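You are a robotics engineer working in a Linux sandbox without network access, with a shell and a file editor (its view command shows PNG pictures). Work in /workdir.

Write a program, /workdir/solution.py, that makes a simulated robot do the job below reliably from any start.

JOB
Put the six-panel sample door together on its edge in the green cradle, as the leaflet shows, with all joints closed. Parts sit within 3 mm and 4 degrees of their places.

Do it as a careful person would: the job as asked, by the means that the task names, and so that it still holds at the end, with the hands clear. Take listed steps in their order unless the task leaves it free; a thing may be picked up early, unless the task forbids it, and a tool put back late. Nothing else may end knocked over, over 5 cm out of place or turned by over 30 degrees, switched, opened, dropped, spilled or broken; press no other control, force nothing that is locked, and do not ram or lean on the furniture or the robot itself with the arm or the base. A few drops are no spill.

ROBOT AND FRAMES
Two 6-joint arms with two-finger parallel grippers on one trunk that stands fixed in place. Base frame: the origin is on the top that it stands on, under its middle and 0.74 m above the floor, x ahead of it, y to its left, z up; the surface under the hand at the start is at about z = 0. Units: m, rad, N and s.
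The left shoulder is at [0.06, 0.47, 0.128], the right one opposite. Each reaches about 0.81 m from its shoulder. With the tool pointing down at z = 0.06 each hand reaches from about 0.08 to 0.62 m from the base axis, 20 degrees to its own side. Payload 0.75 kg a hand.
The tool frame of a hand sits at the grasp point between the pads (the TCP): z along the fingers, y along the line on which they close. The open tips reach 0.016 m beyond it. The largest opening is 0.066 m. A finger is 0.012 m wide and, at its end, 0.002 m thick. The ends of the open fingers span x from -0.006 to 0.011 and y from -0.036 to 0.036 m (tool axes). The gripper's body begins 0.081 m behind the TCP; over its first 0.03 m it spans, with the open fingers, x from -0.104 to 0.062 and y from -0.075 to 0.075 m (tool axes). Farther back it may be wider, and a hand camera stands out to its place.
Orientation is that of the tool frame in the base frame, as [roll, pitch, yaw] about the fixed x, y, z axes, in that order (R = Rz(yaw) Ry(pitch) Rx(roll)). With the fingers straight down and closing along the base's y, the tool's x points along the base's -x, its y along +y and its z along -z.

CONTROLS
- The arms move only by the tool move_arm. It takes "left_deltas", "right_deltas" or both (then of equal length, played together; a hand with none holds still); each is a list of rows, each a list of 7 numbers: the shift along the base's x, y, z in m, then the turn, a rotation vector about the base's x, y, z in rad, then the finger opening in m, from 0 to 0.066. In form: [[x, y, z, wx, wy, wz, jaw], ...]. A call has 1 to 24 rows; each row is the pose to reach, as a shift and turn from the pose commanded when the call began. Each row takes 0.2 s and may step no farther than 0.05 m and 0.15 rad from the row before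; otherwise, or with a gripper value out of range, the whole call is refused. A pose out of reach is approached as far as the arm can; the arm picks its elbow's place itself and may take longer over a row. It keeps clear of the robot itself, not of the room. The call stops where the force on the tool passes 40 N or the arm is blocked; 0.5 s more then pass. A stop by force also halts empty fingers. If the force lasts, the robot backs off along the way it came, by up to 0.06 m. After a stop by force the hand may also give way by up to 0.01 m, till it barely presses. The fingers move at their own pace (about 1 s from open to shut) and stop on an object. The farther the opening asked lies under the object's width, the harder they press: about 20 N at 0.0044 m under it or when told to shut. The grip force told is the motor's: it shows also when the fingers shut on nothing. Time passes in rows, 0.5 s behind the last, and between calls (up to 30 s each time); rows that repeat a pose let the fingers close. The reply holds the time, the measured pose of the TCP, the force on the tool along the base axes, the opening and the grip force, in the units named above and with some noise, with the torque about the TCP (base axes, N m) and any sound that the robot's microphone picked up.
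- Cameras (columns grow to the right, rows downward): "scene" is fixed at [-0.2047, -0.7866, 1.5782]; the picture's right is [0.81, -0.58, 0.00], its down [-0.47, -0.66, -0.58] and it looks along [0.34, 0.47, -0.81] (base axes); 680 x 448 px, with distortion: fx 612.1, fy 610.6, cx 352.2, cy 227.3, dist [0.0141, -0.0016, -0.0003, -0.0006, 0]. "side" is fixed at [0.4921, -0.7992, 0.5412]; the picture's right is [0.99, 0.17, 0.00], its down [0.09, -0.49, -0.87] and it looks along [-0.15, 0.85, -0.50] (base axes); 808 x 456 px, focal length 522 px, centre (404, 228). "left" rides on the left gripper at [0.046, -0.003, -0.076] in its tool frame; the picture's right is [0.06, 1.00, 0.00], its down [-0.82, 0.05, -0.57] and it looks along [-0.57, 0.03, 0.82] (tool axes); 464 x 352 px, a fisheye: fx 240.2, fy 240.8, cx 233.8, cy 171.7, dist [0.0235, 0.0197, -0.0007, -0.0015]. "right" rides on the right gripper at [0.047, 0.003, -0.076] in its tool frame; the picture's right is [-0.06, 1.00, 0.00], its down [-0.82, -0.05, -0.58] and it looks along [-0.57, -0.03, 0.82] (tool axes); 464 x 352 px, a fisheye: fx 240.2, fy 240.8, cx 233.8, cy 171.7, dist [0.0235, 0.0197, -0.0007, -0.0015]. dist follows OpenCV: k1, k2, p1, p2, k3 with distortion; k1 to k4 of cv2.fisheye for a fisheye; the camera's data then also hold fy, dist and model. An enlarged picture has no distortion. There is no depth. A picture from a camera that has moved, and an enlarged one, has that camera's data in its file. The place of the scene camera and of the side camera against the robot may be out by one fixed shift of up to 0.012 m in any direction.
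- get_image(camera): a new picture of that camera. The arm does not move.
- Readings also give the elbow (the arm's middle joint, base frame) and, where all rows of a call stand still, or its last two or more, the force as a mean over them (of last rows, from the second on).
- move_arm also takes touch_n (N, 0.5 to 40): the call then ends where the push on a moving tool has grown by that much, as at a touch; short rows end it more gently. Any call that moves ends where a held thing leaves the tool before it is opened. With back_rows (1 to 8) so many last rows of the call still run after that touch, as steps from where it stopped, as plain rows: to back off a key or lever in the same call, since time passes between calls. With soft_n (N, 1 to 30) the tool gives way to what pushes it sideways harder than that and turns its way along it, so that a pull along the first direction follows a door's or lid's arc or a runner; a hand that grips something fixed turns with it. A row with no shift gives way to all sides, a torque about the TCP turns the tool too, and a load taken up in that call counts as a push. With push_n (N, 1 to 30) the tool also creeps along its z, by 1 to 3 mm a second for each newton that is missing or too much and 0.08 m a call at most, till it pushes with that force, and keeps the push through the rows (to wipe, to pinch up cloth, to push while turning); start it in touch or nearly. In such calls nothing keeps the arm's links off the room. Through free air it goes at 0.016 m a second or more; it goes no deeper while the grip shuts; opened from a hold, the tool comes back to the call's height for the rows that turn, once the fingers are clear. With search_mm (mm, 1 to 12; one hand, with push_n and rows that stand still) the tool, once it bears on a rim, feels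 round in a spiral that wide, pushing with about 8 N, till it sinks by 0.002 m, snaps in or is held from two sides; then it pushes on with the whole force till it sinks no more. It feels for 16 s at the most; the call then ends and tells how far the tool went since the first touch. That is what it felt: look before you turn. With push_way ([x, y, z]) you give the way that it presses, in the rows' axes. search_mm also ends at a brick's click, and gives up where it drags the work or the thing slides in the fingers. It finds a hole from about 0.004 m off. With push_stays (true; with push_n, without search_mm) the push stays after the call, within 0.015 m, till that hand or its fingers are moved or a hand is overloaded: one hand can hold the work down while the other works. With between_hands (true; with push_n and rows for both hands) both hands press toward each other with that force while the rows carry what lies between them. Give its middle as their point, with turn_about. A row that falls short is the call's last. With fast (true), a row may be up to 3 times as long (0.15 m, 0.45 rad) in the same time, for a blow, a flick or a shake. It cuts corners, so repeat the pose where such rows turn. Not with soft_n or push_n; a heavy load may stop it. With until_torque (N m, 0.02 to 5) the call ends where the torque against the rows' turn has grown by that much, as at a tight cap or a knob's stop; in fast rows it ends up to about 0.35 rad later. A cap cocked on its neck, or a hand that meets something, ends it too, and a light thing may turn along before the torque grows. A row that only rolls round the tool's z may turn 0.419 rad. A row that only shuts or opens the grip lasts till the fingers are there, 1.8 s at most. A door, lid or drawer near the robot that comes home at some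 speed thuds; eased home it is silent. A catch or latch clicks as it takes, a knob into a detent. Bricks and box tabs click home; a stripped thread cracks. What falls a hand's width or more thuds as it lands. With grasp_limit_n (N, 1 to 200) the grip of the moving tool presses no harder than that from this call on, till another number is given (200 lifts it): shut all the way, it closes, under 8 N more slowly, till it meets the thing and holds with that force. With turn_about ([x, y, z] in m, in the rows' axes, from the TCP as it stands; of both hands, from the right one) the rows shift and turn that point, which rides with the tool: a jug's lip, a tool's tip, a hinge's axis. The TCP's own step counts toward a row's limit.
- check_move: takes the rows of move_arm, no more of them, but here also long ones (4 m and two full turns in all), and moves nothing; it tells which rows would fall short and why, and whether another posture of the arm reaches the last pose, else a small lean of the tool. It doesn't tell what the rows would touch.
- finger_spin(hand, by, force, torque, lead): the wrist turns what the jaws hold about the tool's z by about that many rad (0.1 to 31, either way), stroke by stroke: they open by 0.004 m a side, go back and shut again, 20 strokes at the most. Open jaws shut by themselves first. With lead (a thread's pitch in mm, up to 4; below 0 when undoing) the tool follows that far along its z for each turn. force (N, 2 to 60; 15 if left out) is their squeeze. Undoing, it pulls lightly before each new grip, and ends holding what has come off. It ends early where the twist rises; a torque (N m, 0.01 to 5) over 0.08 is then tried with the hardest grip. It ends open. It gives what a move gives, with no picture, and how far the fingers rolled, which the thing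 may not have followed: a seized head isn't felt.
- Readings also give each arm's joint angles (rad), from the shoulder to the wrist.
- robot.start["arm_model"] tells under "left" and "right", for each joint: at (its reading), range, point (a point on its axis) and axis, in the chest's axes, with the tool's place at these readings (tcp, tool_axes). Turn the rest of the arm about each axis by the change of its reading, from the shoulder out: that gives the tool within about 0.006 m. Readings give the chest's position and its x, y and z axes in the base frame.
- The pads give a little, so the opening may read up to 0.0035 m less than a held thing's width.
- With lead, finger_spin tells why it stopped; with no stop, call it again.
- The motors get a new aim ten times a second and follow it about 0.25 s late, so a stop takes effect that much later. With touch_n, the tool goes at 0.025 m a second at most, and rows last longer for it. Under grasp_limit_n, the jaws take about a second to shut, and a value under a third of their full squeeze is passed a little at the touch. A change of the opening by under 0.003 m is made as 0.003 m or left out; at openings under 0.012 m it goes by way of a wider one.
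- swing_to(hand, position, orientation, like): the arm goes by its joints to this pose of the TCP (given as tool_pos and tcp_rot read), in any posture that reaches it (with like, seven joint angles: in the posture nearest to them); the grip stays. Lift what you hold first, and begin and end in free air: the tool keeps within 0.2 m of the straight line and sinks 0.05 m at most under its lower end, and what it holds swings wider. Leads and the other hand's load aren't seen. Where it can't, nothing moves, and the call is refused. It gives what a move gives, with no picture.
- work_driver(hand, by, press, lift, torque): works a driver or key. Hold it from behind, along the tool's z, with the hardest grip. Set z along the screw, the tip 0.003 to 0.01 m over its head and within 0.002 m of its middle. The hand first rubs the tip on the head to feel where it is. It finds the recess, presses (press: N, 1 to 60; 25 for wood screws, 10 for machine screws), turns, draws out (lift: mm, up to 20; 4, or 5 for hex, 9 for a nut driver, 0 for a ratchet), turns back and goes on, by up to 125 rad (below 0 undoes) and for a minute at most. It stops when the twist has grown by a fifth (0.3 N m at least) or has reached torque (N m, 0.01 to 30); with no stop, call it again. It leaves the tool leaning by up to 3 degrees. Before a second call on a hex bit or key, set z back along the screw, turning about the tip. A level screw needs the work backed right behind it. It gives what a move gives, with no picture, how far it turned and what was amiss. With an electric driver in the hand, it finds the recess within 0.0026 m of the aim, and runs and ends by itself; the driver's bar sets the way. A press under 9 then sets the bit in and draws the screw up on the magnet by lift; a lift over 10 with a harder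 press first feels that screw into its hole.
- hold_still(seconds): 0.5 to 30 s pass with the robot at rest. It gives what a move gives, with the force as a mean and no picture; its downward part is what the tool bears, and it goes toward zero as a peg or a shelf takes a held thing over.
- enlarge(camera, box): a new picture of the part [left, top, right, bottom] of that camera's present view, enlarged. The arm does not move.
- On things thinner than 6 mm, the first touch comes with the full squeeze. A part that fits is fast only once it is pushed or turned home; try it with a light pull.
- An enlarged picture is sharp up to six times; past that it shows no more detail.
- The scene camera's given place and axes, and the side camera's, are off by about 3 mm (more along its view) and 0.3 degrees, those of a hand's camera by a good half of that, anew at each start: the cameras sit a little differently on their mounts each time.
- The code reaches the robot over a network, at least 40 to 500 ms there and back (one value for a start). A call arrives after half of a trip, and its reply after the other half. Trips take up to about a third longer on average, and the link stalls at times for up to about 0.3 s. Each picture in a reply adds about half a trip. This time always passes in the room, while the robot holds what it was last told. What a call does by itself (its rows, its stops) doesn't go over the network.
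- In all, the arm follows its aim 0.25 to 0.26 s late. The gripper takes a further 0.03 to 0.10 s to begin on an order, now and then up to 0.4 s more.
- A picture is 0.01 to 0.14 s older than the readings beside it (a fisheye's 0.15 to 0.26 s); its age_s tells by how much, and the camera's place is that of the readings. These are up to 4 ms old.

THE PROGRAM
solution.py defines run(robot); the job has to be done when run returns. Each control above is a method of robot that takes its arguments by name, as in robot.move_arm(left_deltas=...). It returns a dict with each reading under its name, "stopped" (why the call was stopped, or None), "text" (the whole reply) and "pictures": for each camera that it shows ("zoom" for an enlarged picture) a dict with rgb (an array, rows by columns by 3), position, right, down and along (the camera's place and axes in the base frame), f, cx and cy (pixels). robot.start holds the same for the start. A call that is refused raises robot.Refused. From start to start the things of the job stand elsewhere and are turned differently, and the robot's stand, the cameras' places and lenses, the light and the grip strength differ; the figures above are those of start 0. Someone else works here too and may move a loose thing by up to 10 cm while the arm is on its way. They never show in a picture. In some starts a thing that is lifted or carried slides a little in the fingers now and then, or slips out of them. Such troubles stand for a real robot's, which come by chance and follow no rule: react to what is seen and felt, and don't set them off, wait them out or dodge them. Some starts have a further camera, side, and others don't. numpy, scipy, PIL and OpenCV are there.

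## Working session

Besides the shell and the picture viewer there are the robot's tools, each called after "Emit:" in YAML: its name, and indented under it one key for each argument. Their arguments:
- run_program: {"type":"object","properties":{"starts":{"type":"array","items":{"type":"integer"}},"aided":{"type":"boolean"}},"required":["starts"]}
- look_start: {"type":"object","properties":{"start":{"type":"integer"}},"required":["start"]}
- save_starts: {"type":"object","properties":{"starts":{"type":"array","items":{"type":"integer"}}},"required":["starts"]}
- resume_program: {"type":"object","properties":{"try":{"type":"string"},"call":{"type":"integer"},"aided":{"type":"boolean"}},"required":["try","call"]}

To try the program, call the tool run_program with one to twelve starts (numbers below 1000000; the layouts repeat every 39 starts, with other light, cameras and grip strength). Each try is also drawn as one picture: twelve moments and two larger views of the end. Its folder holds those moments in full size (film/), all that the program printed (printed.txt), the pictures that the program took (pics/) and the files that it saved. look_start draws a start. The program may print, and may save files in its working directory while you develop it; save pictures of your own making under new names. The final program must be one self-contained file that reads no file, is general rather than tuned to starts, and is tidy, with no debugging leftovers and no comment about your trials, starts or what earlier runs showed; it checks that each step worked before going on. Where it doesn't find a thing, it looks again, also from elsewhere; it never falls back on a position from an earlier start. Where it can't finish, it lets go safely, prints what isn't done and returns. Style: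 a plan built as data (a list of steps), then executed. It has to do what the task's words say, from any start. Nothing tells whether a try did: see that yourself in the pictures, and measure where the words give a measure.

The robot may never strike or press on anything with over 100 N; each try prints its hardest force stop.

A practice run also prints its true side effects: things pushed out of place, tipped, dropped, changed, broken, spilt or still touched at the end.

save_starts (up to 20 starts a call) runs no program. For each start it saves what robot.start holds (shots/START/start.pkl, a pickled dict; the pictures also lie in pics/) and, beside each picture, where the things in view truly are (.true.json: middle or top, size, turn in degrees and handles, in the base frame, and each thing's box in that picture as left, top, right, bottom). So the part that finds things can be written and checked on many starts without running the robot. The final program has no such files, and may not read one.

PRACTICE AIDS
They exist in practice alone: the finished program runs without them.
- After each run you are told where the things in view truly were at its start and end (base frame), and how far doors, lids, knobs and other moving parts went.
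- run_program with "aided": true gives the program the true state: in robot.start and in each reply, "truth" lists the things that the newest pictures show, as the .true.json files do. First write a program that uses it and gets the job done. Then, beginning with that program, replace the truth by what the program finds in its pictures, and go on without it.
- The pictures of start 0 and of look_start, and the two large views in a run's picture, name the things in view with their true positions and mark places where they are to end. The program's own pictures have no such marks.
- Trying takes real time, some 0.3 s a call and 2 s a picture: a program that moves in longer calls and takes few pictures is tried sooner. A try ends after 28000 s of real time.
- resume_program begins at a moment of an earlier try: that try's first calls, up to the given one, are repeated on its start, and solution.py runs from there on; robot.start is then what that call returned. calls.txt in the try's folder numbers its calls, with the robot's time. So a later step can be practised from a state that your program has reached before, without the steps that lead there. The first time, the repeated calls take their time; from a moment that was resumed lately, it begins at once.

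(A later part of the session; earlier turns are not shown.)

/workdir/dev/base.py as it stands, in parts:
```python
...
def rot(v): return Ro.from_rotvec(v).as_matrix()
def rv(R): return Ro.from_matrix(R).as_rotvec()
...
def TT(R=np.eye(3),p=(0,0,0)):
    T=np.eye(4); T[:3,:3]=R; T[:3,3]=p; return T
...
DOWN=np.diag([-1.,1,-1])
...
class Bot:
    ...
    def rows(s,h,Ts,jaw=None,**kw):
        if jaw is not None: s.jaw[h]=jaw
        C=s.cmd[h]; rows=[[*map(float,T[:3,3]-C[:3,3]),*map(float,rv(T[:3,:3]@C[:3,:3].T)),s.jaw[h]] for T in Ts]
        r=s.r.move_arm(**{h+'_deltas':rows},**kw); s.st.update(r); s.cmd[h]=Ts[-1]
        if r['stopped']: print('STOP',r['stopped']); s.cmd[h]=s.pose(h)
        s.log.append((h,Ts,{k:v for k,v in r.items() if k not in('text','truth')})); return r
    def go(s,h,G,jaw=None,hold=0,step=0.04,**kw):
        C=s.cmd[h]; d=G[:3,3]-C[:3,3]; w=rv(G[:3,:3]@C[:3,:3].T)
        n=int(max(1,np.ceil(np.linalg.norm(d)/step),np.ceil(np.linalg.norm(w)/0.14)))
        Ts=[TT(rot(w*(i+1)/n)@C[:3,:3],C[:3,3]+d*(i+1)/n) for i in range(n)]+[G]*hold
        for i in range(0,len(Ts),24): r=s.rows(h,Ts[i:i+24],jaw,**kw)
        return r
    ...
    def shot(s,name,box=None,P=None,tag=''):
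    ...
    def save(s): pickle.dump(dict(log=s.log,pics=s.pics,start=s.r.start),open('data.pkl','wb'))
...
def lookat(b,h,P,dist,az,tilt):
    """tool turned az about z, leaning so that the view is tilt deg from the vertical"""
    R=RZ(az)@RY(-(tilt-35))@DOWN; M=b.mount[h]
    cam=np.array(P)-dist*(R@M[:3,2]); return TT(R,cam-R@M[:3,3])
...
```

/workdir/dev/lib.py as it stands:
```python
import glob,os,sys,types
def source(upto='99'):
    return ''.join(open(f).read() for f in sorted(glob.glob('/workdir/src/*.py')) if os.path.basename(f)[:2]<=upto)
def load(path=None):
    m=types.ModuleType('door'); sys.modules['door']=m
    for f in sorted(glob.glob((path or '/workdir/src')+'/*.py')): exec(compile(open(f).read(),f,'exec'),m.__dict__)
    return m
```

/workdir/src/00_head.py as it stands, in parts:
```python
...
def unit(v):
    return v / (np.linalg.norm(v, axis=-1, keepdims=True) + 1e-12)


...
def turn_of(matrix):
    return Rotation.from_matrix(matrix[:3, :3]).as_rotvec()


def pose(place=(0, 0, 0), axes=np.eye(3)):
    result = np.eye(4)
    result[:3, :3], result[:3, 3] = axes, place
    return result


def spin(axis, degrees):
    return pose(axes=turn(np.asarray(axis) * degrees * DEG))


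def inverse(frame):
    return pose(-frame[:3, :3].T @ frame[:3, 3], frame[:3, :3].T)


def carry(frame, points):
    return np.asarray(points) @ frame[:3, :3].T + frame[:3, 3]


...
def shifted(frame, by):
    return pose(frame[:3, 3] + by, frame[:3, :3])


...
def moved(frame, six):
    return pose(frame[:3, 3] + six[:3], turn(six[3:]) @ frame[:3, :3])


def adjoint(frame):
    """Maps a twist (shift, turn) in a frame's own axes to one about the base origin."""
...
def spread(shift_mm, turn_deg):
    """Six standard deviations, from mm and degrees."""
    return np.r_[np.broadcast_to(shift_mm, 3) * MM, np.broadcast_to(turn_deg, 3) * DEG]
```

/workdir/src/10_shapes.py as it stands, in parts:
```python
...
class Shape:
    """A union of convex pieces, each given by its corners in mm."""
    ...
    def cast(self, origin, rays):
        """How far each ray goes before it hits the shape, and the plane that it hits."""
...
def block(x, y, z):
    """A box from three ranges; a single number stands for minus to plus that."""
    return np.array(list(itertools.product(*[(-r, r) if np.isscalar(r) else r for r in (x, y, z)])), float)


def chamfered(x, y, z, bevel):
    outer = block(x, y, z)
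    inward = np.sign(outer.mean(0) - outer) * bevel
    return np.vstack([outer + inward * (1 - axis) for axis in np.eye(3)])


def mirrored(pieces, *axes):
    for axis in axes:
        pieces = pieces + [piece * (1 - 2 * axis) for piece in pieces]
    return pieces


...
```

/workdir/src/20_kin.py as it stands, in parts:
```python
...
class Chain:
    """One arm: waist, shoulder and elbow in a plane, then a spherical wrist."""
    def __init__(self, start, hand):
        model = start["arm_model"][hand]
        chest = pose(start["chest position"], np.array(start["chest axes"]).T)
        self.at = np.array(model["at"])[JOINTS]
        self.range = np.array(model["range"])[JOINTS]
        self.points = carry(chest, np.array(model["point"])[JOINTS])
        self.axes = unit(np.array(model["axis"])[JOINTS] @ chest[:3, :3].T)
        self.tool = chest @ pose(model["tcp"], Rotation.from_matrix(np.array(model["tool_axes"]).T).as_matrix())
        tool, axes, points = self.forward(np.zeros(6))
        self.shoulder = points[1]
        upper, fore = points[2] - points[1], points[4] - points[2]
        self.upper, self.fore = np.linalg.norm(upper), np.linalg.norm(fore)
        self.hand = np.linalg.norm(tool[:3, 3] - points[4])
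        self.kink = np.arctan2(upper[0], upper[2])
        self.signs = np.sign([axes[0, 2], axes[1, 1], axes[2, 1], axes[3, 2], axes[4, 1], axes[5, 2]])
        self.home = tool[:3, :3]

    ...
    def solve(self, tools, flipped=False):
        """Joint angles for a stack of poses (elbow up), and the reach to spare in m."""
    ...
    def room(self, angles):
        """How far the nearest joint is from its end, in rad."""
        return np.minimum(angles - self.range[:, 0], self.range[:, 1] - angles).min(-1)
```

```bash
cd /workdir; cat > src/30_edges.py <<'EOF'


# ---------------------------------------------------------------- edges in pictures

# Rough colours; only the differences between them are used.
COLOURS = np.log([(130, 125, 135), (185, 130, 70), (105, 62, 45), (75, 115, 90),
                  (45, 42, 45), (215, 205, 208), (45, 43, 46)])
COLOUR_METRIC = np.eye(3) - 0.9 / 3     # brightness counts little: shadows change it


class Picture:
    """An enlarged picture, which has no distortion."""

    def __init__(self, camera, data):
        self.camera = camera
        self.frame = camera_frame(data)
        self.f, self.centre = data["f"], np.array([data["cx"], data["cy"]]) - 0.5
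        self.rgb = cv2.GaussianBlur(data["rgb"].astype(np.float32), (0, 0), 0.8) + 4
        self.size = np.array(self.rgb.shape[1::-1])

    def project(self, local):
        return self.centre + self.f * local[..., :2] / local[..., 2:]

    def rays(self, pixels):
        return np.c_[(pixels - self.centre) / self.f, np.ones(len(pixels))]

    def colours(self, pixels):
        """The colours at a two-dimensional array of pixels; NaN outside the picture."""
        return cv2.remap(self.rgb, pixels.astype(np.float32), None, cv2.INTER_LINEAR,
                         borderMode=cv2.BORDER_CONSTANT, borderValue=(np.nan,) * 3)


def camera_frame(data):
    axes = Rotation.from_matrix(np.array([data["right"], data["down"], data["along"]]).T)
    return pose(data["position"], axes.as_matrix())


def lens_pixels(data, local):
    """Where points in a camera's axes lie in its plain, distorted picture."""
    radius = np.hypot(local[:, 0], local[:, 1]) + 1e-9
    angle = np.minimum(np.arctan2(radius, local[:, 2]), 1.3)
    if data.get("model") == "fisheye":
        reach = angle * (1 + sum(k * angle ** (2 * i + 2) for i, k in enumerate(data["dist"])))
    else:
        reach = np.tan(angle)
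    return np.array([data["cx"], data["cy"]]) + data["f"] * local[:, :2] * (reach / radius)[:, None]


def cast_scene(bodies, origin, rays):
    """For each ray the depth, body, material and normal of what it hits, the table if nothing else."""
    depth = np.where(rays[:, 2] < -1e-6, -origin[2] / np.minimum(rays[:, 2], -1e-6), 9.0)
    owner, material = np.full(len(rays), -1), np.full(len(rays), TABLE)
    normal = np.tile(EZ, (len(rays), 1))
    for index, (shape, frame) in enumerate(bodies):
        far, plane = shape.cast(carry(inverse(frame), origin), rays @ frame[:3, :3])
        hit = far < depth
        depth[hit], owner[hit], material[hit] = far[hit], index, shape.material[plane[hit]]
        normal[hit] = shape.planes[plane[hit], :3] @ frame[:3, :3].T
    return depth, owner, material, normal


def edge_points(picture, shape, local, spacing):
    """Points along a shape's edges that face the camera; local is its pose in the camera's axes."""
    eye = inverse(local)[:3, 3]
    which = np.flatnonzero((shape.sides[..., :3] @ eye + shape.sides[..., 3] > 0).any(1))
    ends = carry(local, shape.edges[which])
    low, high = (3 - picture.centre) / picture.f, (picture.size - 4 - picture.centre) / picture.f
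    walls = np.array([[1, 0, -low[0]], [0, 1, -low[1]], [-1, 0, high[0]], [0, -1, high[1]], [0, 0, 1]])
    a, b = np.moveaxis(ends @ walls.T - [0, 0, 0, 0, 0.03], 1, 0)
    cut = a / (a - b + 1e-15)
    t0, t1 = np.where(a < 0, np.where(b > a, cut, 2), 0).max(1), np.where(b < 0, np.where(b < a, cut, -1), 1).min(1)
    keep = t0 < t1
    start, step = ends[keep, 0], ends[keep, 1] - ends[keep, 0]
    first, last = start + t0[keep, None] * step, start + t1[keep, None] * step
    run = picture.project(last) - picture.project(first)
    count = (np.linalg.norm(run, axis=1) / spacing + 0.3).astype(int)
    edge = np.repeat(np.arange(len(count)), count)
    share = ((np.arange(len(edge)) - (np.cumsum(count) - count)[edge] + 0.5) / count[edge])[:, None]
    near, far = (1 - share) / first[edge, 2:], share / last[edge, 2:]
    return (near * first[edge] + far * last[edge]) / (near + far), unit(run)[edge], which[keep][edge]


class Edges:
    """Points on the edges that a camera should see of some bodies, and what it does see near them."""

    def __init__(self, picture, camera, bodies, wanted, spacing=9):
        found = [edge_points(picture, bodies[i][0], inverse(camera) @ bodies[i][1], spacing) for i in wanted]
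        local, along, edge = (np.concatenate(column) for column in zip(*found))
        body = np.repeat(wanted, [len(points) for points, _, _ in found])
        pixel, across, depth = picture.project(local), along @ [[0, 1], [-1, 0]], local[:, 2]
        rays = picture.rays(np.vstack([pixel - 1.5 * across, pixel + 1.5 * across])) @ camera[:3, :3].T
        far, owner, material, normal = (
            np.array(np.split(column, 2)) for column in cast_scene(bodies, camera[:3, 3], rays))
        slack = 0.5 * MM + 6 * depth / picture.f
        mixed = material[0] != material[1]
        crease = ((normal[0] * normal[1]).sum(1) < 0.8) | (np.abs(far[0] - far[1]) > 2 * slack)
        keep = ((far > depth - slack).all(0) & ((owner == body) & (far < depth + slack)).any(0)
                & (material != ROBOT).all(0) & (mixed | crease))
        self.picture, self.body, self.edge = picture, body[keep], (body * 1000 + edge)[keep]
        self.pixel, self.along, self.across = pixel[keep], along[keep], across[keep]
        self.depth, self.mixed, self.material = depth[keep], mixed[keep], material[:, keep]
        self.points = carry(camera, local[keep])
        slant = (self.across * local[keep, :2]).sum(1) / self.depth
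        gain = np.c_[self.across, -slant] * (picture.f / self.depth)[:, None] @ camera[:3, :3].T
        self.rows = np.c_[gain, np.cross(self.points, gain)]    # pixels across the edge per twist

    def seek(self, reach, most=6):
        """Notes the likeliest steps of colour within reach pixels across each edge point."""
        half = int(reach.max()) + 4
        offsets = np.arange(-half, half + 1)
        line = self.pixel[:, None] + offsets[:, None] * self.across[:, None]
        profile = np.mean([self.picture.colours(line + t * self.along[:, None]) for t in (-3, -1, 1, 3)], axis=0)
        level = (profile[:, :-6] + profile[:, 6:] + profile[:, 3:-3]) / 3
        step = np.nan_to_num((profile[:, 4:-2] - profile[:, 2:-4]) / level) * 1.6
        expected = COLOURS[self.material[1]] - COLOURS[self.material[0]]
        expected = expected @ COLOUR_METRIC / ((expected @ COLOUR_METRIC * expected).sum(1, keepdims=True) + 1e-9)
        shade = np.abs(step.mean(2))
        tint = np.linalg.norm(step - step.mean(2, keepdims=True), axis=2)
        response = np.where(self.mixed[:, None], (step * expected[:, None]).sum(2) / 0.5,
                            np.maximum(shade - 0.8 * tint, 0.3 * shade) / 0.12)
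        before, here, after = response[:, :-2], response[:, 1:-1], response[:, 2:]
        place = offsets[4:-4] + (before - after) / (2 * np.minimum(before - 2 * here + after, -1e-6))
        strength = np.where((here >= before) & (here > after) & (np.abs(place) < reach[:, None] + 1), here, 0)
        best = np.argsort(-strength * np.exp(-(offsets[4:-4] / reach[:, None]) ** 2), axis=1)[:, :most]
        strength = np.clip((np.take_along_axis(strength, best, 1) - 0.2) / 0.8, 0, 1)
        self.strength = strength * np.where(self.mixed, 1, 0.4)[:, None]
        self.place = np.where(strength > 0, np.take_along_axis(place, best, 1), 0)
        self.blur = np.hypot(0.7, 0.12 * MM * self.picture.f / self.depth)

    def matches(self, shift, width):
        """How well each noted step agrees with the edges shifted by so many pixels."""
        return self.strength * np.exp(-0.5 * ((self.place - shift[..., None]) / width[:, None]) ** 2)

    def score(self, shift, width):
        return 0.25 * np.log1p(self.matches(shift, width).sum(-1) / 0.08).sum(-1)


def guess_widely(edges, gain, offset, random, count=400, keep=5):
    """Likely values of u ~ N(0, 1) where the edges shift by offset + gain @ u, from a particle filter."""
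    u, weight = np.zeros((count, gain.shape[1])), np.ones(count)
    cov = np.eye(gain.shape[1])
    merit = edges.strength.max(1) ** 2 / (0.3 + edges.strength.sum(1))
    for _ in range(60):
        doubt = (gain @ cov * gain).sum(1)
        choice = merit * np.log1p(doubt / edges.blur ** 2) * (doubt > 2 * edges.blur ** 2)
        if choice.sum() < 1e-6:
            break
        i = random.choice(len(choice), p=choice / choice.sum())
        merit[i] = 0
        variance = doubt[i] + edges.blur[i] ** 2
        misses = edges.place[i] - (offset[i] + u @ gain[i])[:, None]
        odds = np.c_[edges.strength[i] * np.exp(-0.5 * misses ** 2 / variance) / np.sqrt(variance),
                     np.full(count, 0.1 / max(np.sqrt(variance), 5))].cumsum(1)
        misses = np.c_[misses, random.normal(size=count) * np.sqrt(variance)]
        picked = (odds < random.random((count, 1)) * odds[:, -1:]).sum(1)
        kalman = cov @ gain[i] / variance
        u += misses[np.arange(count), picked][:, None] * kalman
        cov -= np.outer(kalman, kalman) * variance
        weight *= odds[:, -1] / odds[:, -1].mean()
        if weight.sum() ** 2 < 0.3 * count * (weight ** 2).sum():
            u, weight = u[random.choice(count, count, p=weight / weight.sum())], np.ones(count)
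    u = np.unique(u, axis=0)
    scores = edges.score(offset + u @ gain.T, 2 * edges.blur) - 0.5 * (u ** 2).sum(1)
    return u[np.argsort(-scores)[:keep]]


def settle(edges, gain, offset, u, widths, use=True):
    """Refines u on the nearest steps. Also gives the information won and how well each point matched."""
    _, edge = np.unique(edges.edge, return_inverse=True)
    for width in widths:
        match = edges.matches(offset + gain @ u, edges.blur * width)
        share = match / (match.sum(1, keepdims=True) + 0.05)
        matched = share.sum(1)
        aim = (share * edges.place).sum(1) / (matched + 1e-9)
        crowd = np.maximum(1, np.bincount(edge, matched)[edge] / 3)     # points of one edge err together
        weight = use * matched / crowd / (edges.blur * np.sqrt(width)) ** 2
        information = np.eye(len(u)) + gain.T * weight @ gain
        u = np.linalg.solve(information, gain.T @ (weight * (aim - offset)))
    return u, information, matched
EOF
cat > dev/belief0.py <<'EOF'
# free-camera fitting used to measure shapes and the arms' errors
import sys,time,pickle,json; sys.path.insert(0,'/workdir/dev'); import lib
lib.load(); from door import *
import door
from PIL import Image
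np.set_printoptions(linewidth=200,suppress=True,precision=2)
KIND={'door stile':'stile','large door panel':'large panel','small door panel':'small panel','panel rest':'rest','door leaflet':'leaflet'}
def true_bodies(start):
    out=[]
    for t in json.load(open('/workdir/dev/truth0.json'))[str(start%39)]:
        k=KIND.get(t['name'],t['name'])
        if k in('rest','leaflet'): continue
        T=pose(t['centre'])@spin(EZ,t['yaw'])
        if t['tilt']==90: T=T@spin(EX,-90)
        if 'panel' in k: T[2,3]=0.0423
        out.append([k,T])
    L=[T for k,T in out if k=='large panel']; S=[T for k,T in out if k=='small panel']
    for s in S:
        m=min(L,key=lambda T:np.linalg.norm(T[:3,3]-s[:3,3])); out.append(['rest',shifted(m,[0,0,-m[2,3]])])
    return out
def read_tool(st,h): return pose(st[h+'_tool_pos'],Rotation.from_euler('xyz',st[h+'_tcp_rot']).as_matrix())
def hand_bodies(tool,w):
    return [(FINGER,tool@pose([0,w/2,0])),(FINGER,tool@pose([0,-w/2,0],np.diag([1.,-1,1])))]
def draw(pic,edges,matched,shift=None,scale=1):
    im=np.clip(pic.rgb,0,255).astype(np.uint8); im=cv2.resize(im,None,fx=scale,fy=scale)
    for i in range(len(edges.pixel)):
        p=edges.pixel[i]+(0 if shift is None else shift[i])*edges.across[i]; a=(p+0.5-edges.along[i]*2)*scale-0.5; b=(p+0.5+edges.along[i]*2)*scale-0.5
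        col=((0,255,0) if edges.mixed[i] else (0,255,255)) if matched[i]>0.5 else ((255,0,0) if edges.mixed[i] else (255,0,255))
        cv2.line(im,tuple((a*16).astype(int).tolist()),tuple((b*16).astype(int).tolist()),col,1,cv2.LINE_AA,4)
    return im
def sheet(ims,cols,path='/tmp/m.png'):
    w=max(i.shape[1] for i in ims); h=max(i.shape[0] for i in ims); rows=(len(ims)+cols-1)//cols
    S=Image.new('RGB',(w*cols,h*rows))
    for k,m in enumerate(ims): S.paste(Image.fromarray(m),((k%cols)*w,(k//cols)*h))
    if S.width>2000: S=S.resize((2000,int(S.height*2000/S.width)),Image.LANCZOS)
    S.save(path)
rng=np.random.default_rng(0)
def fit_free(p,things,sig_cam,sig_thing,e0=np.zeros(6),wide=True):
    """camera error e (tool-origin, base axes) and planar thing errors"""
    pic=Picture(p['name'],p); h=p['name']; tool0=read_tool(p['st'],h); M=inverse(tool0)@pic.frame
    n=len(things); G=np.r_[sig_cam,np.tile(sig_thing,n)]; u=np.zeros(6+3*n)
    for rnd in range(3):
        x=G*u; tool=moved(tool0,e0+x[:6])
        bodies=[(SHAPES[k],moved(T,np.r_[x[6+3*i:8+3*i],0,0,0,x[8+3*i]])) for i,(k,T) in enumerate(things)]+hand_bodies(tool,p['st'][h+'_gripper_width'])
        E=Edges(pic,tool@M,bodies,np.arange(n))
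        J=np.zeros((len(E.pixel),len(u))); J[:,:6]=-E.rows@adjoint(pose(tool[:3,3]))
        for i in range(n):
            m=E.body==i; J[m,6+3*i:9+3*i]=(E.rows[m]@adjoint(pose(bodies[i][1][:3,3])))[:,[0,1,5]]
        B=J*G; off=-B@u; sd=np.linalg.norm(B,axis=1)
        if rnd==0 and wide:
            E.seek(np.clip(3*sd,5,110)); us=guess_widely(E,B,off,rng)
            rs=[settle(E,B,off,v,(4,3,2,1.5)) for v in us]; u=max(rs,key=lambda r:E.score(off+B@r[0],1.5*E.blur)-.5*r[0]@r[0])[0]
        else:
            E.seek(np.full(len(sd),10.)); u,info,matched=settle(E,B,off,u,(4,3,2,1.5,1.5))
    C=np.linalg.inv(info)*G*G[:,None]
    return dict(pic=pic,E=E,matched=matched,shift=off+B@u,e=e0+(G*u)[:6],x=G*u,C=C,J=J)
EOF
cat > /tmp/t.py <<'EOF'
import sys; sys.path.insert(0,'/workdir/dev')
from belief0 import *
D=pickle.load(open('/workdir/runs/007_start1/data.pkl','rb'))
th=true_bodies(1)+[['cradle',pose([.4078,.036,0])@spin(EZ,-90.14)]]
ims=[];out={}
for i in range(5,46,2):
    p=D['pics'][i]; t=time.time(); r=fit_free(p,th,spread(6,2.5),[.0007,.0007,.5*DEG]); E=r['E']
    print(i,p['name'],'%.2fs'%(time.time()-t),len(E.pixel),'support %.2f %.2f'%(r['matched'][E.mixed].mean(),r['matched'][~E.mixed].mean()),r['e'][:3]*1e3,r['e'][3:]/DEG,np.sqrt(np.diag(r['C'])[:6])*1e3)
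    ims.append(draw(r['pic'],E,r['matched'],r['shift'])); out[i]=r['e']
pickle.dump(out,open('/tmp/e.pkl','wb'))
sheet([ims[i] for i in(0,3,5,7,9,13,14,19)],4)
EOF
python3 /tmp/t.py
```

```text
5 left 0.06s 215 support 0.86 0.58 [ 1.88 -0.16  1.45] [1.49 0.38 3.53] [0.77 0.72 0.69 6.29 9.27 3.22]
7 left 0.07s 329 support 0.83 0.67 [-0.53  1.    3.4 ] [-1.28  0.67  3.7 ] [0.5  0.54 0.47 1.92 1.76 2.34]
9 left 0.07s 420 support 0.89 0.77 [-1.37 -0.57  2.67] [-0.58 -0.25  3.91] [0.47 0.45 0.38 1.73 1.63 2.37]
11 left 0.08s 395 support 0.87 0.78 [-1.53 -1.36  3.06] [-0.27 -1.07  3.68] [0.43 0.47 0.37 1.65 1.76 2.32]
13 left 0.08s 439 support 0.78 0.77 [-1.44 -0.02  1.92] [-0.22 -1.27  3.96] [0.44 0.48 0.23 1.54 1.6  2.66]
15 left 0.07s 427 support 0.90 0.68 [0.65 0.83 1.31] [ 1.1  -0.04  3.44] [0.49 0.45 0.34 3.11 3.87 2.66]
17 left 0.08s 395 support 0.83 0.82 [ 1.74 -0.51  1.75] [-0.62  1.14  3.64] [0.54 0.44 0.18 1.58 3.09 2.73]
19 left 0.08s 507 support 0.74 0.67 [ 1.08 -1.6   0.91] [-0.14  0.93  3.64] [0.5  0.44 0.36 0.95 2.12 1.46]
21 left 0.08s 511 support 0.64 0.65 [-0.66  1.4   3.51] [-0.57 -1.4   4.18] [0.64 0.48 0.39 3.29 4.33 2.03]
23 left 0.07s 411 support 0.74 0.73 [1.17 1.08 1.57] [-1.32  0.56  3.85] [0.55 0.46 0.47 2.57 3.35 2.39]
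25 left 0.07s 390 support 0.78 0.72 [0.47 1.03 2.03] [ 0.81 -0.05  3.39] [0.48 0.59 0.44 4.38 4.61 3.33]
27 left 0.05s 227 support 0.89 0.76 [0.5  1.47 0.96] [-2.   -0.87  3.84] [0.53 0.46 0.33 2.77 4.05 3.99]
29 left 0.08s 361 support 0.82 0.76 [ 0.79 -0.03  2.01] [-0.9   1.03  3.42] [0.4  0.42 0.28 1.08 2.69 1.02]
31 left 0.05s 264 support 0.90 0.79 [0.8  0.24 1.  ] [-1.86  0.3   3.79] [0.47 0.41 0.26 4.18 4.11 3.58]
33 right 0.07s 377 support 0.91 0.77 [ 2.24  3.47 -1.47] [ 0.69  0.47 -1.76] [0.57 0.69 0.41 3.44 3.32 3.42]
35 right 0.07s 341 support 0.86 0.68 [ 2.02  2.62 -2.7 ] [-0.64  0.43 -0.32] [0.73 0.69 0.56 4.35 3.68 3.79]
37 right 0.11s 586 support 0.78 0.72 [ 0.38  5.31 -2.87] [-0.43  0.73 -0.62] [0.43 0.44 0.25 0.63 1.45 1.2 ]
39 right 0.08s 421 support 0.68 0.74 [ 0.08  1.29 -2.94] [-1.14 -0.07 -0.84] [0.62 0.81 0.39 4.79 3.29 2.24]
41 right 0.09s 503 support 0.83 0.73 [ 0.9   2.17 -2.7 ] [-0.37  0.41 -0.63] [0.47 0.49 0.43 1.16 2.34 1.6 ]
43 right 0.10s 518 support 0.76 0.68 [-0.75 -0.59 -0.97] [ 0.08 -0.51 -0.8 ] [0.4  0.42 0.32 3.42 2.   1.71]
45 right 0.10s 409 support 0.73 0.64 [ 2.34  0.23 -4.44] [ 0.49 -0.09 -0.48] [0.42 0.36 0.34 2.9  1.79 2.  ]
```

View /tmp/m.png

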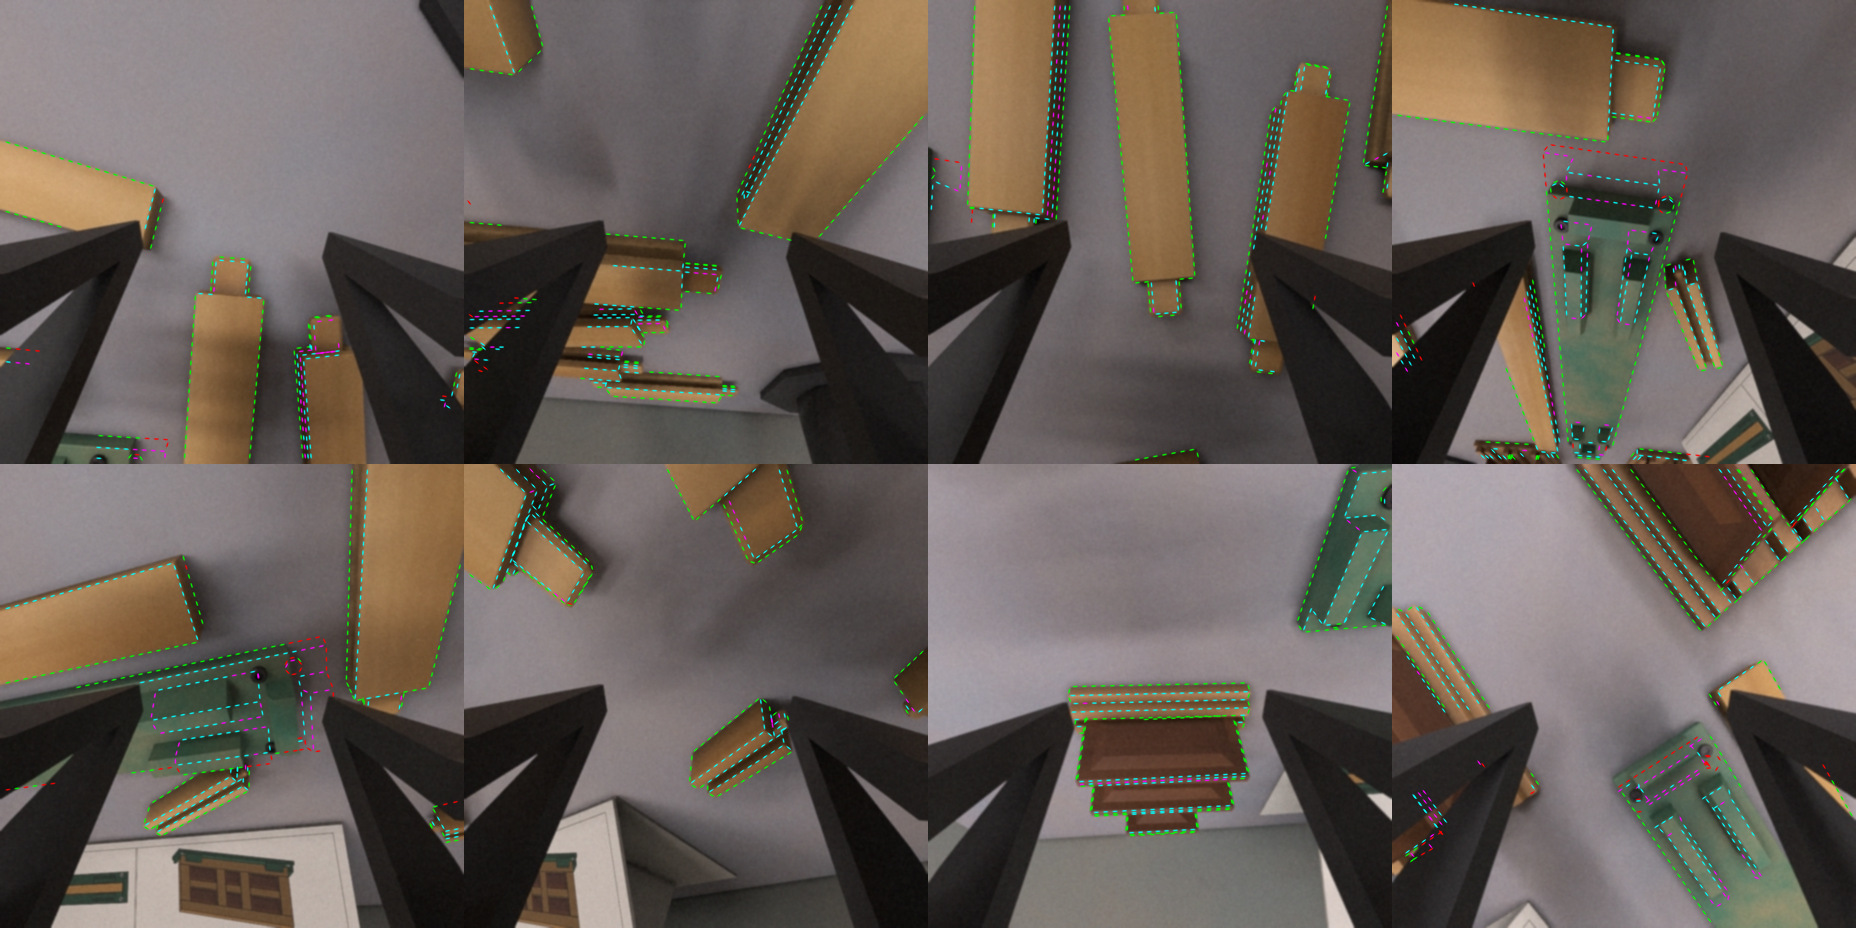

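```bash
cd /workdir; cat > solution.py <<'EOF'
import sys; sys.path.insert(0,'/workdir/dev')
from base import *
import lib,json,time
door=lib.load()
def run(robot):
    t0=time.time()
    b=Bot(robot); rng=np.random.default_rng(1)
    for h,sg in(('left',1),('right',-1)):
        o='right' if h=='left' else 'left'
        b.go(o,TT(DOWN,[0.28,-sg*0.33,0.25]))
        ch=door.Chain(robot.start,h); n=0; q0=b.q(h)
        while n<48:
            P=np.array([rng.uniform(.22,.48),sg*rng.uniform(-.05,.42),0.02])
            az=rng.uniform(-170,170); tilt=rng.uniform(0,65); dist=rng.uniform(.17,.33)
            G=lookat(b,h,P,dist,az,tilt); G[:3,:3]=rot(rng.normal(size=3)*.25)@G[:3,:3]
            if G[2,3]<0.10 or G[0,3]>0.44 or G[0,3]<.2 or G[2,2]>-0.55: continue
            pts=np.array([[x,y,z] for x in(-.104,.062) for y in(-.075,.075) for z in(-.081,-.15)])@G[:3,:3].T+G[:3,3]
            if pts[:,2].min()<.1 or pts[:,0].max()>.52: continue
            C=b.cmd[h]; w=rv(G[:3,:3]@C[:3,:3].T)
            path=np.array([TT(rot(w*t)@C[:3,:3],C[:3,3]+t*(G[:3,3]-C[:3,3])) for t in np.linspace(0,1,20)])
            q,s=ch.solve(path)
            if s.min()<.015 or ch.room(q).min()<.15 or np.abs(np.diff(q,axis=0)).max()>.3 or np.abs(q[:,4]).min()<.3 or path[:,2,2].max()>-.5: continue
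            b.go(h,G,hold=3); b.shot(h,box=[62,10,402,250],tag='w'); n+=1
            if n%6==0:
                for k in range(2):
                    v=rng.normal(size=3)*.08 if k==0 else -v
                    b.go(h,TT(rot(v)@G[:3,:3],G[:3,3]+v*.1)); b.go(h,G,hold=3); b.shot(h,box=[62,10,402,250],tag='rep')
        b.go(h,TT(b.cmd[h][:3,:3],[0.3,sg*0.25,0.2])); 
    import cv2
    for p in b.pics: p['png']=cv2.imencode('.jpg',p.pop('rgb'),[cv2.IMWRITE_JPEG_QUALITY,97,cv2.IMWRITE_JPEG_SAMPLING_FACTOR,cv2.IMWRITE_JPEG_SAMPLING_FACTOR_444])[1]
    b.save(); print('real',time.time()-t0,t0)
EOF
```

```text
(no output)
```

Emit:
run_program:
  starts: [2,3,6]

```text
start 2: the program ran to its end; ended at 477 s after 297 calls; force stops 0; side effects: none; picture: runs/008_start2/film.png
truly, at the start (base frame, m): door stile middle [0.196, 0.016, 0.01], turned -81.0 degrees; door stile middle [0.303, 0.025, 0.01], turned -91.0 degrees; end rail middle [0.271, 0.274, 0.01], turned -95.0 degrees; middle rail middle [0.365, 0.447, 0.01], turned -101.0 degrees; middle rail middle [0.235, 0.374, 0.01], turned -95.0 degrees; end rail middle [0.337, 0.531, 0.01], turned -84.0 degrees; long muntin middle [0.459, 0.04, 0.012], turned -93.0 degrees; short muntin middle [0.455, 0.369, 0.012], turned -160.0 degrees; long muntin middle [0.469, 0.271, 0.012], turned 1.0 degrees; large door panel middle [0.253, -0.283, 0.042], turned -84.0 degrees; small door panel middle [0.157, -0.292, 0.042], turned -84.0 degrees; large door panel middle [0.205, -0.287, 0.042], turned -84.0 degrees; large door panel middle [0.463, -0.306, 0.042], turned -113.0 degrees; small door panel middle [0.508, -0.324, 0.042], turned -113.0 degrees; large door panel middle [0.419, -0.287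, 0.042], turned -113.0 degrees; panel rest middle [0.205, -0.287, 0.01], turned -84.0 degrees
truly, at the end (base frame, m): door stile middle [0.196, 0.016, 0.01], turned -81.0 degrees; door stile middle [0.303, 0.025, 0.01], turned -91.0 degrees; end rail middle [0.271, 0.274, 0.01], turned -95.0 degrees; middle rail middle [0.365, 0.447, 0.01], turned -101.0 degrees; middle rail middle [0.235, 0.374, 0.01], turned -95.0 degrees; end rail middle [0.337, 0.531, 0.01], turned -84.0 degrees; long muntin middle [0.459, 0.04, 0.012], turned -93.0 degrees; short muntin middle [0.455, 0.369, 0.012], turned -160.0 degrees; long muntin middle [0.469, 0.271, 0.012], turned 1.0 degrees; large door panel middle [0.253, -0.283, 0.042], turned -84.0 degrees; small door panel middle [0.157, -0.292, 0.042], turned -84.0 degrees; large door panel middle [0.205, -0.287, 0.042], turned -84.0 degrees; large door panel middle [0.463, -0.306, 0.042], turned -113.0 degrees; small door panel middle [0.508, -0.324, 0.042], turned -113.0 degrees; large door panel middle [0.419, -0.287, 0.042], turned -113.0 degrees; panel rest middle [0.205, -0.287, 0.01], turned -84.0 degrees
STOP stopped in row 7 (left hand): the arm was blocked (hand on something outside); the commanded pose is now the measured one
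real 250.0294954776764 1798506793.443712

start 3: the program ran to its end; ended at 405 s after 298 calls; force stops 0; side effects: none; picture: runs/008_start3/film.png
truly, at the start (base frame, m): door stile middle [0.211, -0.036, 0.01], turned -78.0 degrees; door stile middle [0.325, -0.052, 0.01], turned -87.0 degrees; end rail middle [0.241, 0.217, 0.01], turned -101.0 degrees; middle rail middle [0.268, 0.365, 0.01], turned -98.0 degrees; middle rail middle [0.359, 0.293, 0.01], turned -93.0 degrees; end rail middle [0.302, 0.459, 0.01], turned -85.0 degrees; long muntin middle [0.443, 0.458, 0.012], turned 80.0 degrees; short muntin middle [0.566, 0.466, 0.012], turned 89.0 degrees; long muntin middle [0.542, 0.291, 0.012], turned -91.0 degrees; large door panel middle [0.324, -0.396, 0.042], turned -121.0 degrees; small door panel middle [0.241, -0.347, 0.042], turned -121.0 degrees; large door panel middle [0.283, -0.372, 0.042], turned -121.0 degrees; large door panel middle [0.477, -0.351, 0.042], turned -76.0 degrees; small door panel middle [0.523, -0.339, 0.042], turned -76.0 degrees; large door panel middle [0.43, -0.362, 0.042], turned -76.0 degrees; panel rest middle [0.283, -0.372, 0.01], turned -121.0 degrees
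truly, at the end (base frame, m): door stile middle [0.211, -0.036, 0.01], turned -78.0 degrees; door stile middle [0.325, -0.052, 0.01], turned -87.0 degrees; end rail middle [0.241, 0.217, 0.01], turned -101.0 degrees; middle rail middle [0.268, 0.365, 0.01], turned -98.0 degrees; middle rail middle [0.359, 0.293, 0.01], turned -93.0 degrees; end rail middle [0.302, 0.459, 0.01], turned -85.0 degrees; long muntin middle [0.443, 0.458, 0.012], turned 80.0 degrees; short muntin middle [0.566, 0.466, 0.012], turned 89.0 degrees; long muntin middle [0.542, 0.291, 0.012], turned -91.0 degrees; large door panel middle [0.324, -0.396, 0.042], turned -121.0 degrees; small door panel middle [0.241, -0.347, 0.042], turned -121.0 degrees; large door panel middle [0.283, -0.372, 0.042], turned -121.0 degrees; large door panel middle [0.477, -0.351, 0.042], turned -76.0 degrees; small door panel middle [0.523, -0.339, 0.042], turned -76.0 degrees; large door panel middle [0.43, -0.362, 0.042], turned -76.0 degrees; panel rest middle [0.283, -0.372, 0.01], turned -121.0 degrees
STOP stopped in row 6 (left hand): the arm was blocked (hand on something outside); the commanded pose is now the measured one
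real 222.75298380851746 1798506793.4950564

start 6: the program ran to its end; ended at 532 s after 297 calls; force stops 0; side effects: none; picture: runs/008_start6/film.png
truly, at the start (base frame, m): door stile middle [0.233, 0.003, 0.01], turned -81.0 degrees; door stile middle [0.326, 0.028, 0.01], turned -89.0 degrees; end rail middle [0.317, 0.287, 0.01], turned -93.0 degrees; middle rail middle [0.34, 0.414, 0.01], turned -87.0 degrees; middle rail middle [0.292, 0.353, 0.01], turned -89.0 degrees; end rail middle [0.302, 0.49, 0.01], turned -83.0 degrees; long muntin middle [0.469, 0.314, 0.012], turned 104.0 degrees; short muntin middle [0.559, 0.512, 0.012], turned -170.0 degrees; long muntin middle [0.597, 0.321, 0.012], turned 4.0 degrees; large door panel middle [0.273, -0.311, 0.042], turned -98.0 degrees; small door panel middle [0.178, -0.297, 0.042], turned -98.0 degrees; large door panel middle [0.225, -0.304, 0.042], turned -98.0 degrees; large door panel middle [0.514, -0.292, 0.042], turned -90.0 degrees; small door panel middle [0.562, -0.292, 0.042], turned -90.0 degrees; large door panel middle [0.466, -0.291, 0.042], turned -90.0 degrees; panel rest middle [0.225, -0.304, 0.01], turned -98.0 degrees
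truly, at the end (base frame, m): door stile middle [0.233, 0.003, 0.01], turned -81.0 degrees; door stile middle [0.326, 0.028, 0.01], turned -89.0 degrees; end rail middle [0.317, 0.287, 0.01], turned -93.0 degrees; middle rail middle [0.34, 0.414, 0.01], turned -87.0 degrees; middle rail middle [0.292, 0.353, 0.01], turned -89.0 degrees; end rail middle [0.302, 0.49, 0.01], turned -83.0 degrees; long muntin middle [0.469, 0.314, 0.012], turned 104.0 degrees; short muntin middle [0.559, 0.512, 0.012], turned -170.0 degrees; long muntin middle [0.597, 0.321, 0.012], turned 4.0 degrees; large door panel middle [0.273, -0.311, 0.042], turned -98.0 degrees; small door panel middle [0.178, -0.297, 0.042], turned -98.0 degrees; large door panel middle [0.225, -0.304, 0.042], turned -98.0 degrees; large door panel middle [0.514, -0.292, 0.042], turned -90.0 degrees; small door panel middle [0.562, -0.292, 0.042], turned -90.0 degrees; large door panel middle [0.466, -0.291, 0.042], turned -90.0 degrees; panel rest middle [0.225, -0.304, 0.01], turned -98.0 degrees
STOP stopped in row 8 (left hand): the arm was blocked; the commanded pose is now the measured one
real 272.29043197631836 1798506793.4640958
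```

```bash
cd /workdir; ls runs; tail -n 3 runs/*start{2,3,6}/printed.txt
```

```text
002_start1
004_start1
005_start0
006_start0
007_start1
008_start2
008_start3
008_start6
==> runs/008_start2/printed.txt <==
STOP stopped in row 7 (left hand): the arm was blocked (hand on something outside); the commanded pose is now the measured one
real 250.0294954776764 1798506793.443712

==> runs/008_start3/printed.txt <==
STOP stopped in row 6 (left hand): the arm was blocked (hand on something outside); the commanded pose is now the measured one
real 222.75298380851746 1798506793.4950564

==> runs/008_start6/printed.txt <==
STOP stopped in row 8 (left hand): the arm was blocked; the commanded pose is now the measured one
real 272.29043197631836 1798506793.4640958
```

```bash
cd /workdir; cat > /tmp/t.py <<'EOF'
import sys; sys.path.insert(0,'/workdir/dev')
from belief0 import *
for s in(2,3,6):
    D=pickle.load(open(f'/workdir/runs/008_start{s}/data.pkl','rb'))
    for i,(h,Ts,st) in enumerate(D['log']):
        if st['stopped']:
            pv=D['log'][i-1][2]
            print(s,i,len(D['log']),len(Ts),'from',pv[h+'_tool_pos'],pv[h+'_joint angles'],'to',Ts[-1][:3,3],Ts[-1][:3,2],'at',st[h+'_tool_pos'],read_tool(st,h)[:3,2],read_tool(st,h)[:3,0],st[h+'_joint angles'],st[h+'_contact_force'])
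    print([ (len(Ts),round(st['clock']-D['log'][i][2]['clock'],1)) for i,(h,Ts,st) in enumerate(D['log'][1:20])])
EOF
python3 /tmp/t.py
cat > dev/bundle.py <<'EOF'
import sys; sys.path.insert(0,'/workdir/dev')
from belief0 import *
G0=dict(hg=3.4,gd=7.5,ht=3.0,sh=63,tw_e=10.5,tw_m=8.5,tb=1.8,mgd=7.5,mh=5,mb=1.8,ml=52,ms=28,sgd=7.5,ew=11,mw=9,ex=182,mx=44,
 pt=2.7,pb=1.4,pf0=9,pf1=18,pz0=23,pz1=14,pl=58.5,ps=34.5,ph=32,pzc=42.3,
 L=216,W=34.5,H=11,sw=20,shh=28.5,sv=24,si=202,st=206,ci=10.6,co=28,cti=13.2,cto=22.4,ch=31.5,cv=27,c0=121,c1=181,kx=199,ky=27.5,kz=13.5,kr=4.5,
 r0=4,r1=12,rh=10,rt=19,rs=48)
def build(g):
    g=types.SimpleNamespace(**g); ck=lambda x,z: mirrored([block(x,(g.hg,10),z)],EY); S={}
    marks=[g.mx-g.mw,g.mx+g.mw,g.ex-g.ew,g.ex+g.ew,200]; fl=16-g.sgd
    S['stile']=(ck(200,16)+[block(marks[0],g.hg,(-16,fl))]+mirrored([block(sp,g.hg,(-16,t)) for sp,t in zip(zip(marks,marks[1:]),(-6,fl,-6,16))],EX),OAK)
    for k,w,n,tw in(('end rail',18,1,g.tw_e),('middle rail',16,2,g.tw_m)):
        c=w-g.gd; S[k]=(ck(w,g.sh)+[block((-c,c if n==2 else w),g.hg,g.sh)]+mirrored([chamfered(tw,g.ht,(g.sh-2.5,83),g.tb)],EZ),OAK)
    for k,l,e in(('long muntin',g.ml,58),('short muntin',g.ms,34)):
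        S[k]=(ck(l,12)+[block(l,g.hg,12-g.mgd)]+mirrored([chamfered((l-2.5,e),g.ht,g.mh,g.mb)],EX),OAK)
    for k,l in(('large panel',g.pl),('small panel',g.ps)):
        S[k]=([p+[0,0,g.pzc-42.3] for p in[chamfered(l,g.pt,g.ph,g.pb),np.vstack([block(l-g.pf0,g.pt,g.ph-g.pf0),block(l-g.pf1,7,g.ph-g.pf1)])]],WALNUT)
    cheek=[(x,y,z) for x in(g.c0,g.c1) for y,z in((g.ci,g.H),(g.ci,g.cv),(g.cti,g.ch),(g.cto,g.ch),(g.co,g.H))]
    stop=[(x,y,z) for y in(-g.sw,g.sw) for x,z in((g.si,g.H),(g.si,g.sv),(g.st,g.shh),(g.L,g.shh),(g.L,g.H))]
    screw=[(g.kx+g.kr*np.cos(a),g.ky+g.kr*np.sin(a),z) for a in np.arange(8)*np.pi/4 for z in(g.H,g.kz)]
    gr=[block(g.L,g.W,(0,g.H))]+mirrored([np.array(cheek)],EX,EY)+mirrored([np.array(stop)],EX)
    S['cradle']=(gr+mirrored([np.array(screw)],EX,EY),[GREEN]*len(gr)+[STEEL]*4)
    S['rest']=([block(68,68,(0,g.rh))]+[block(68,(s+d*g.r0,s+d*g.r1),(g.rh,g.rt)) for s in(-g.rs,0,g.rs) for d in(-1,1)],OAK)
    return S
import types
def shapes(g):
    S=build(g); out={k:Shape(*v) for k,v in S.items()}; der={}
    for k,s in out.items():
        V=np.vstack(s.pieces); off=np.cumsum([0]+[len(p) for p in s.pieces])
        idx=np.linalg.norm(s.edges[:,:,None]-V,axis=3).argmin(2)
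        der[k]=np.array([((np.vstack(build(dict(g,**{n:g[n]+.01}))[k][0])*MM-V)/.01)[idx] for n in g])
    return out,der
def load(run):
    D=pickle.load(open(f'/workdir/runs/{run}/data.pkl','rb'))
    ps=[p for p in D['pics'] if p['name'] in HANDS and 'model' not in p]
    for p in ps:
        if 'png' in p: p['rgb']=cv2.imdecode(p['png'],1)
    return ps
def find_cradle(ps,th,guess):
    best=[]
    for p in ps[:40:2]+ps[-40::2]:
        r=fit_free(p,th,spread(3,2.5),[.0007,.0007,.5*DEG]); T=moved(read_tool(p['st'],p['name']),r['e'])@inverse(read_tool(p['st'],p['name']))@r['pic'].frame
        im=r['pic'].rgb; m=(np.log(im[...,1]/im[...,0])>0.15)&(im[...,1]>50); v,u=np.nonzero(m[::4,::4])
        rays=r['pic'].rays(np.c_[u,v]*4.)@T[:3,:3].T; P=T[:3,3]+rays*((0.013-T[2,3])/rays[:,2:]); best.append(P[(rays[:,2]<-.6)&(abs(P[:,0]-.4)<.11)&(abs(P[:,1])<.32)])
    P=np.vstack(best)[:,:2]; H=np.unique(np.round(P/.003),axis=0)*.003; c=H.mean(0); w,v=np.linalg.eigh(np.cov(H.T)); a=v[:,1]*-np.sign(v[1,1])
    return pose([*c,0])@spin(EZ,np.degrees(np.arctan2(a[1],a[0])))
if __name__=='__main__':
    g=dict(G0); S,der=shapes(g); SHAPES.update(S); sets=[]
    for run,s in(('007_start1',1),('008_start2',2),('008_start3',3),('008_start6',6)):
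        ps=load(run); th=true_bodies(s)
        T=pose([.4078,.026,0])@spin(EZ,-90.1) if s==1 else find_cradle(ps,th,None); print(s,T[:3,3],turn_of(T)/DEG)
        th.append(['cradle',T]); base=[t[1].copy() for t in th]; es=[]; acc=[]
        for i,p in enumerate(ps):
            if p['f']>500: es.append(None); continue
            r=fit_free(p,th,spread(3,2.5),[.0007,.0007,.5*DEG]); es.append(r['e'])
        for i,p in enumerate(ps):
            if es[i] is None: es[i]=es[i+1].copy()
        # cradle
        for it in range(2):
            xs=[]
            for p,e in list(zip(ps,es))[::3]:
                n=len(th)
                r=fit_free(p,th[-1:],spread(.3,.1),[.004,.008,1*DEG],e0=e)
                if (r['matched']>.5).sum()>100: xs.append(r['x'][6:9])
            x=np.median(xs,0); th[-1][1]=moved(th[-1][1],np.r_[x[:2],0,0,0,x[2]]); print('  cradle',x*1e3,len(xs))
        for i,p in enumerate(ps):
            if p['f']<500: es[i]=fit_free(p,th,spread(3,2.5),[.0007,.0007,.5*DEG])['e']
        for i,p in enumerate(ps):
            if p['f']>500: es[i]=fit_free(p,th,spread(.5,.2),[.0005,.0005,.3*DEG],e0=es[i+1])['e']
        sets.append(dict(run=run,s=s,th=th,base=base,es=es))
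    pickle.dump((g,sets),open('/workdir/dev/b0.pkl','wb'))
EOF
time python3 dev/bundle.py
```

```text
2 5 169 10 from [0.3076, 0.5154, 0.1208] [-0.108, -0.236, 0.0, 2.197, -0.098, 1.253, -1.304] to [0.27 0.57 0.12] [-0.13 -0.5  -0.85] at [0.2789, 0.5461, 0.1212] [-0.1  -0.33 -0.94] [ 0.05  0.94 -0.33] [-0.532, -0.178, 0.0, 2.178, 0.234, 1.41, -2.236] [0.5, 0.1, 0.9]
[(15, 3.8), (10, 3.1), (10, 3.2), (9, 2.9), (10, 2.4), (18, 4.8), (1, 1.5), (4, 1.6), (1, 1.4), (4, 1.5), (19, 5.0), (10, 3.1), (10, 3.2), (12, 3.5), (13, 3.8), (9, 2.9), (2, 1.6), (5, 1.7), (2, 1.6)]
3 5 170 10 from [0.3085, 0.5155, 0.1186] [-0.112, -0.232, 0.0, 2.203, -0.094, 1.241, -1.309] to [0.27 0.57 0.12] [-0.13 -0.5  -0.85] at [0.2889, 0.5153, 0.1261] [-0.09 -0.28 -0.96] [ 0.06  0.96 -0.28] [-0.387, -0.229, 0.0, 2.199, 0.23, 1.372, -2.096] [0.6, 0.7, 0.4]
[(15, 3.6), (10, 2.6), (10, 2.7), (9, 2.4), (10, 1.8), (18, 4.3), (1, 0.8), (4, 1.4), (1, 0.9), (4, 1.3), (19, 4.5), (10, 2.7), (10, 2.6), (12, 3.1), (13, 3.2), (9, 2.5), (2, 1.1), (5, 1.5), (2, 1.1)]
6 5 169 10 from [0.308, 0.5176, 0.12] [-0.12, -0.234, 0.0, 2.199, -0.093, 1.244, -1.314] to [0.27 0.57 0.12] [-0.13 -0.5  -0.85] at [0.2694, 0.5401, 0.1223] [-0.18 -0.43 -0.89] [ 0.18  0.87 -0.46] [-0.565, -0.126, 0.0, 2.159, 0.269, 1.515, -2.435] [0.2, -1.6, 0.1]
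[(15, 3.9), (10, 3.5), (10, 3.5), (9, 3.4), (10, 3.1), (19, 5.3), (1, 1.8), (4, 1.7), (1, 1.7), (4, 1.7), (19, 5.3), (10, 3.5), (10, 3.6), (12, 3.9), (13, 4.1), (9, 3.3), (2, 2.0), (5, 1.9), (2, 1.9)]
1 [0.41 0.03 0.  ] [ -0.   -0.  -90.1]Traceback (most recent call last):
  File "/workdir/dev/bundle.py", line 62, in <module>
    r=fit_free(p,th[-1:],spread(.3,.1),[.004,.008,1*DEG],e0=e)
  File "/workdir/dev/belief0.py", line 51, in fit_free
    E.seek(np.clip(3*sd,5,110)); us=guess_widely(E,B,off,rng)
    ~~~~~~^^^^^^^^^^^^^^^^^^^^^
  File "/workdir/src/30_edges.py", line 109, in seek
    half = int(reach.max()) + 4
               ~~~~~~~~~^^
    return umr_maximum(a, axis, None, out, keepdims, initial, where)
ValueError: zero-size array to reduction operation maximum which has no identity

real	0m2.005s
user	0m3.555s
sys	0m0.120s
```

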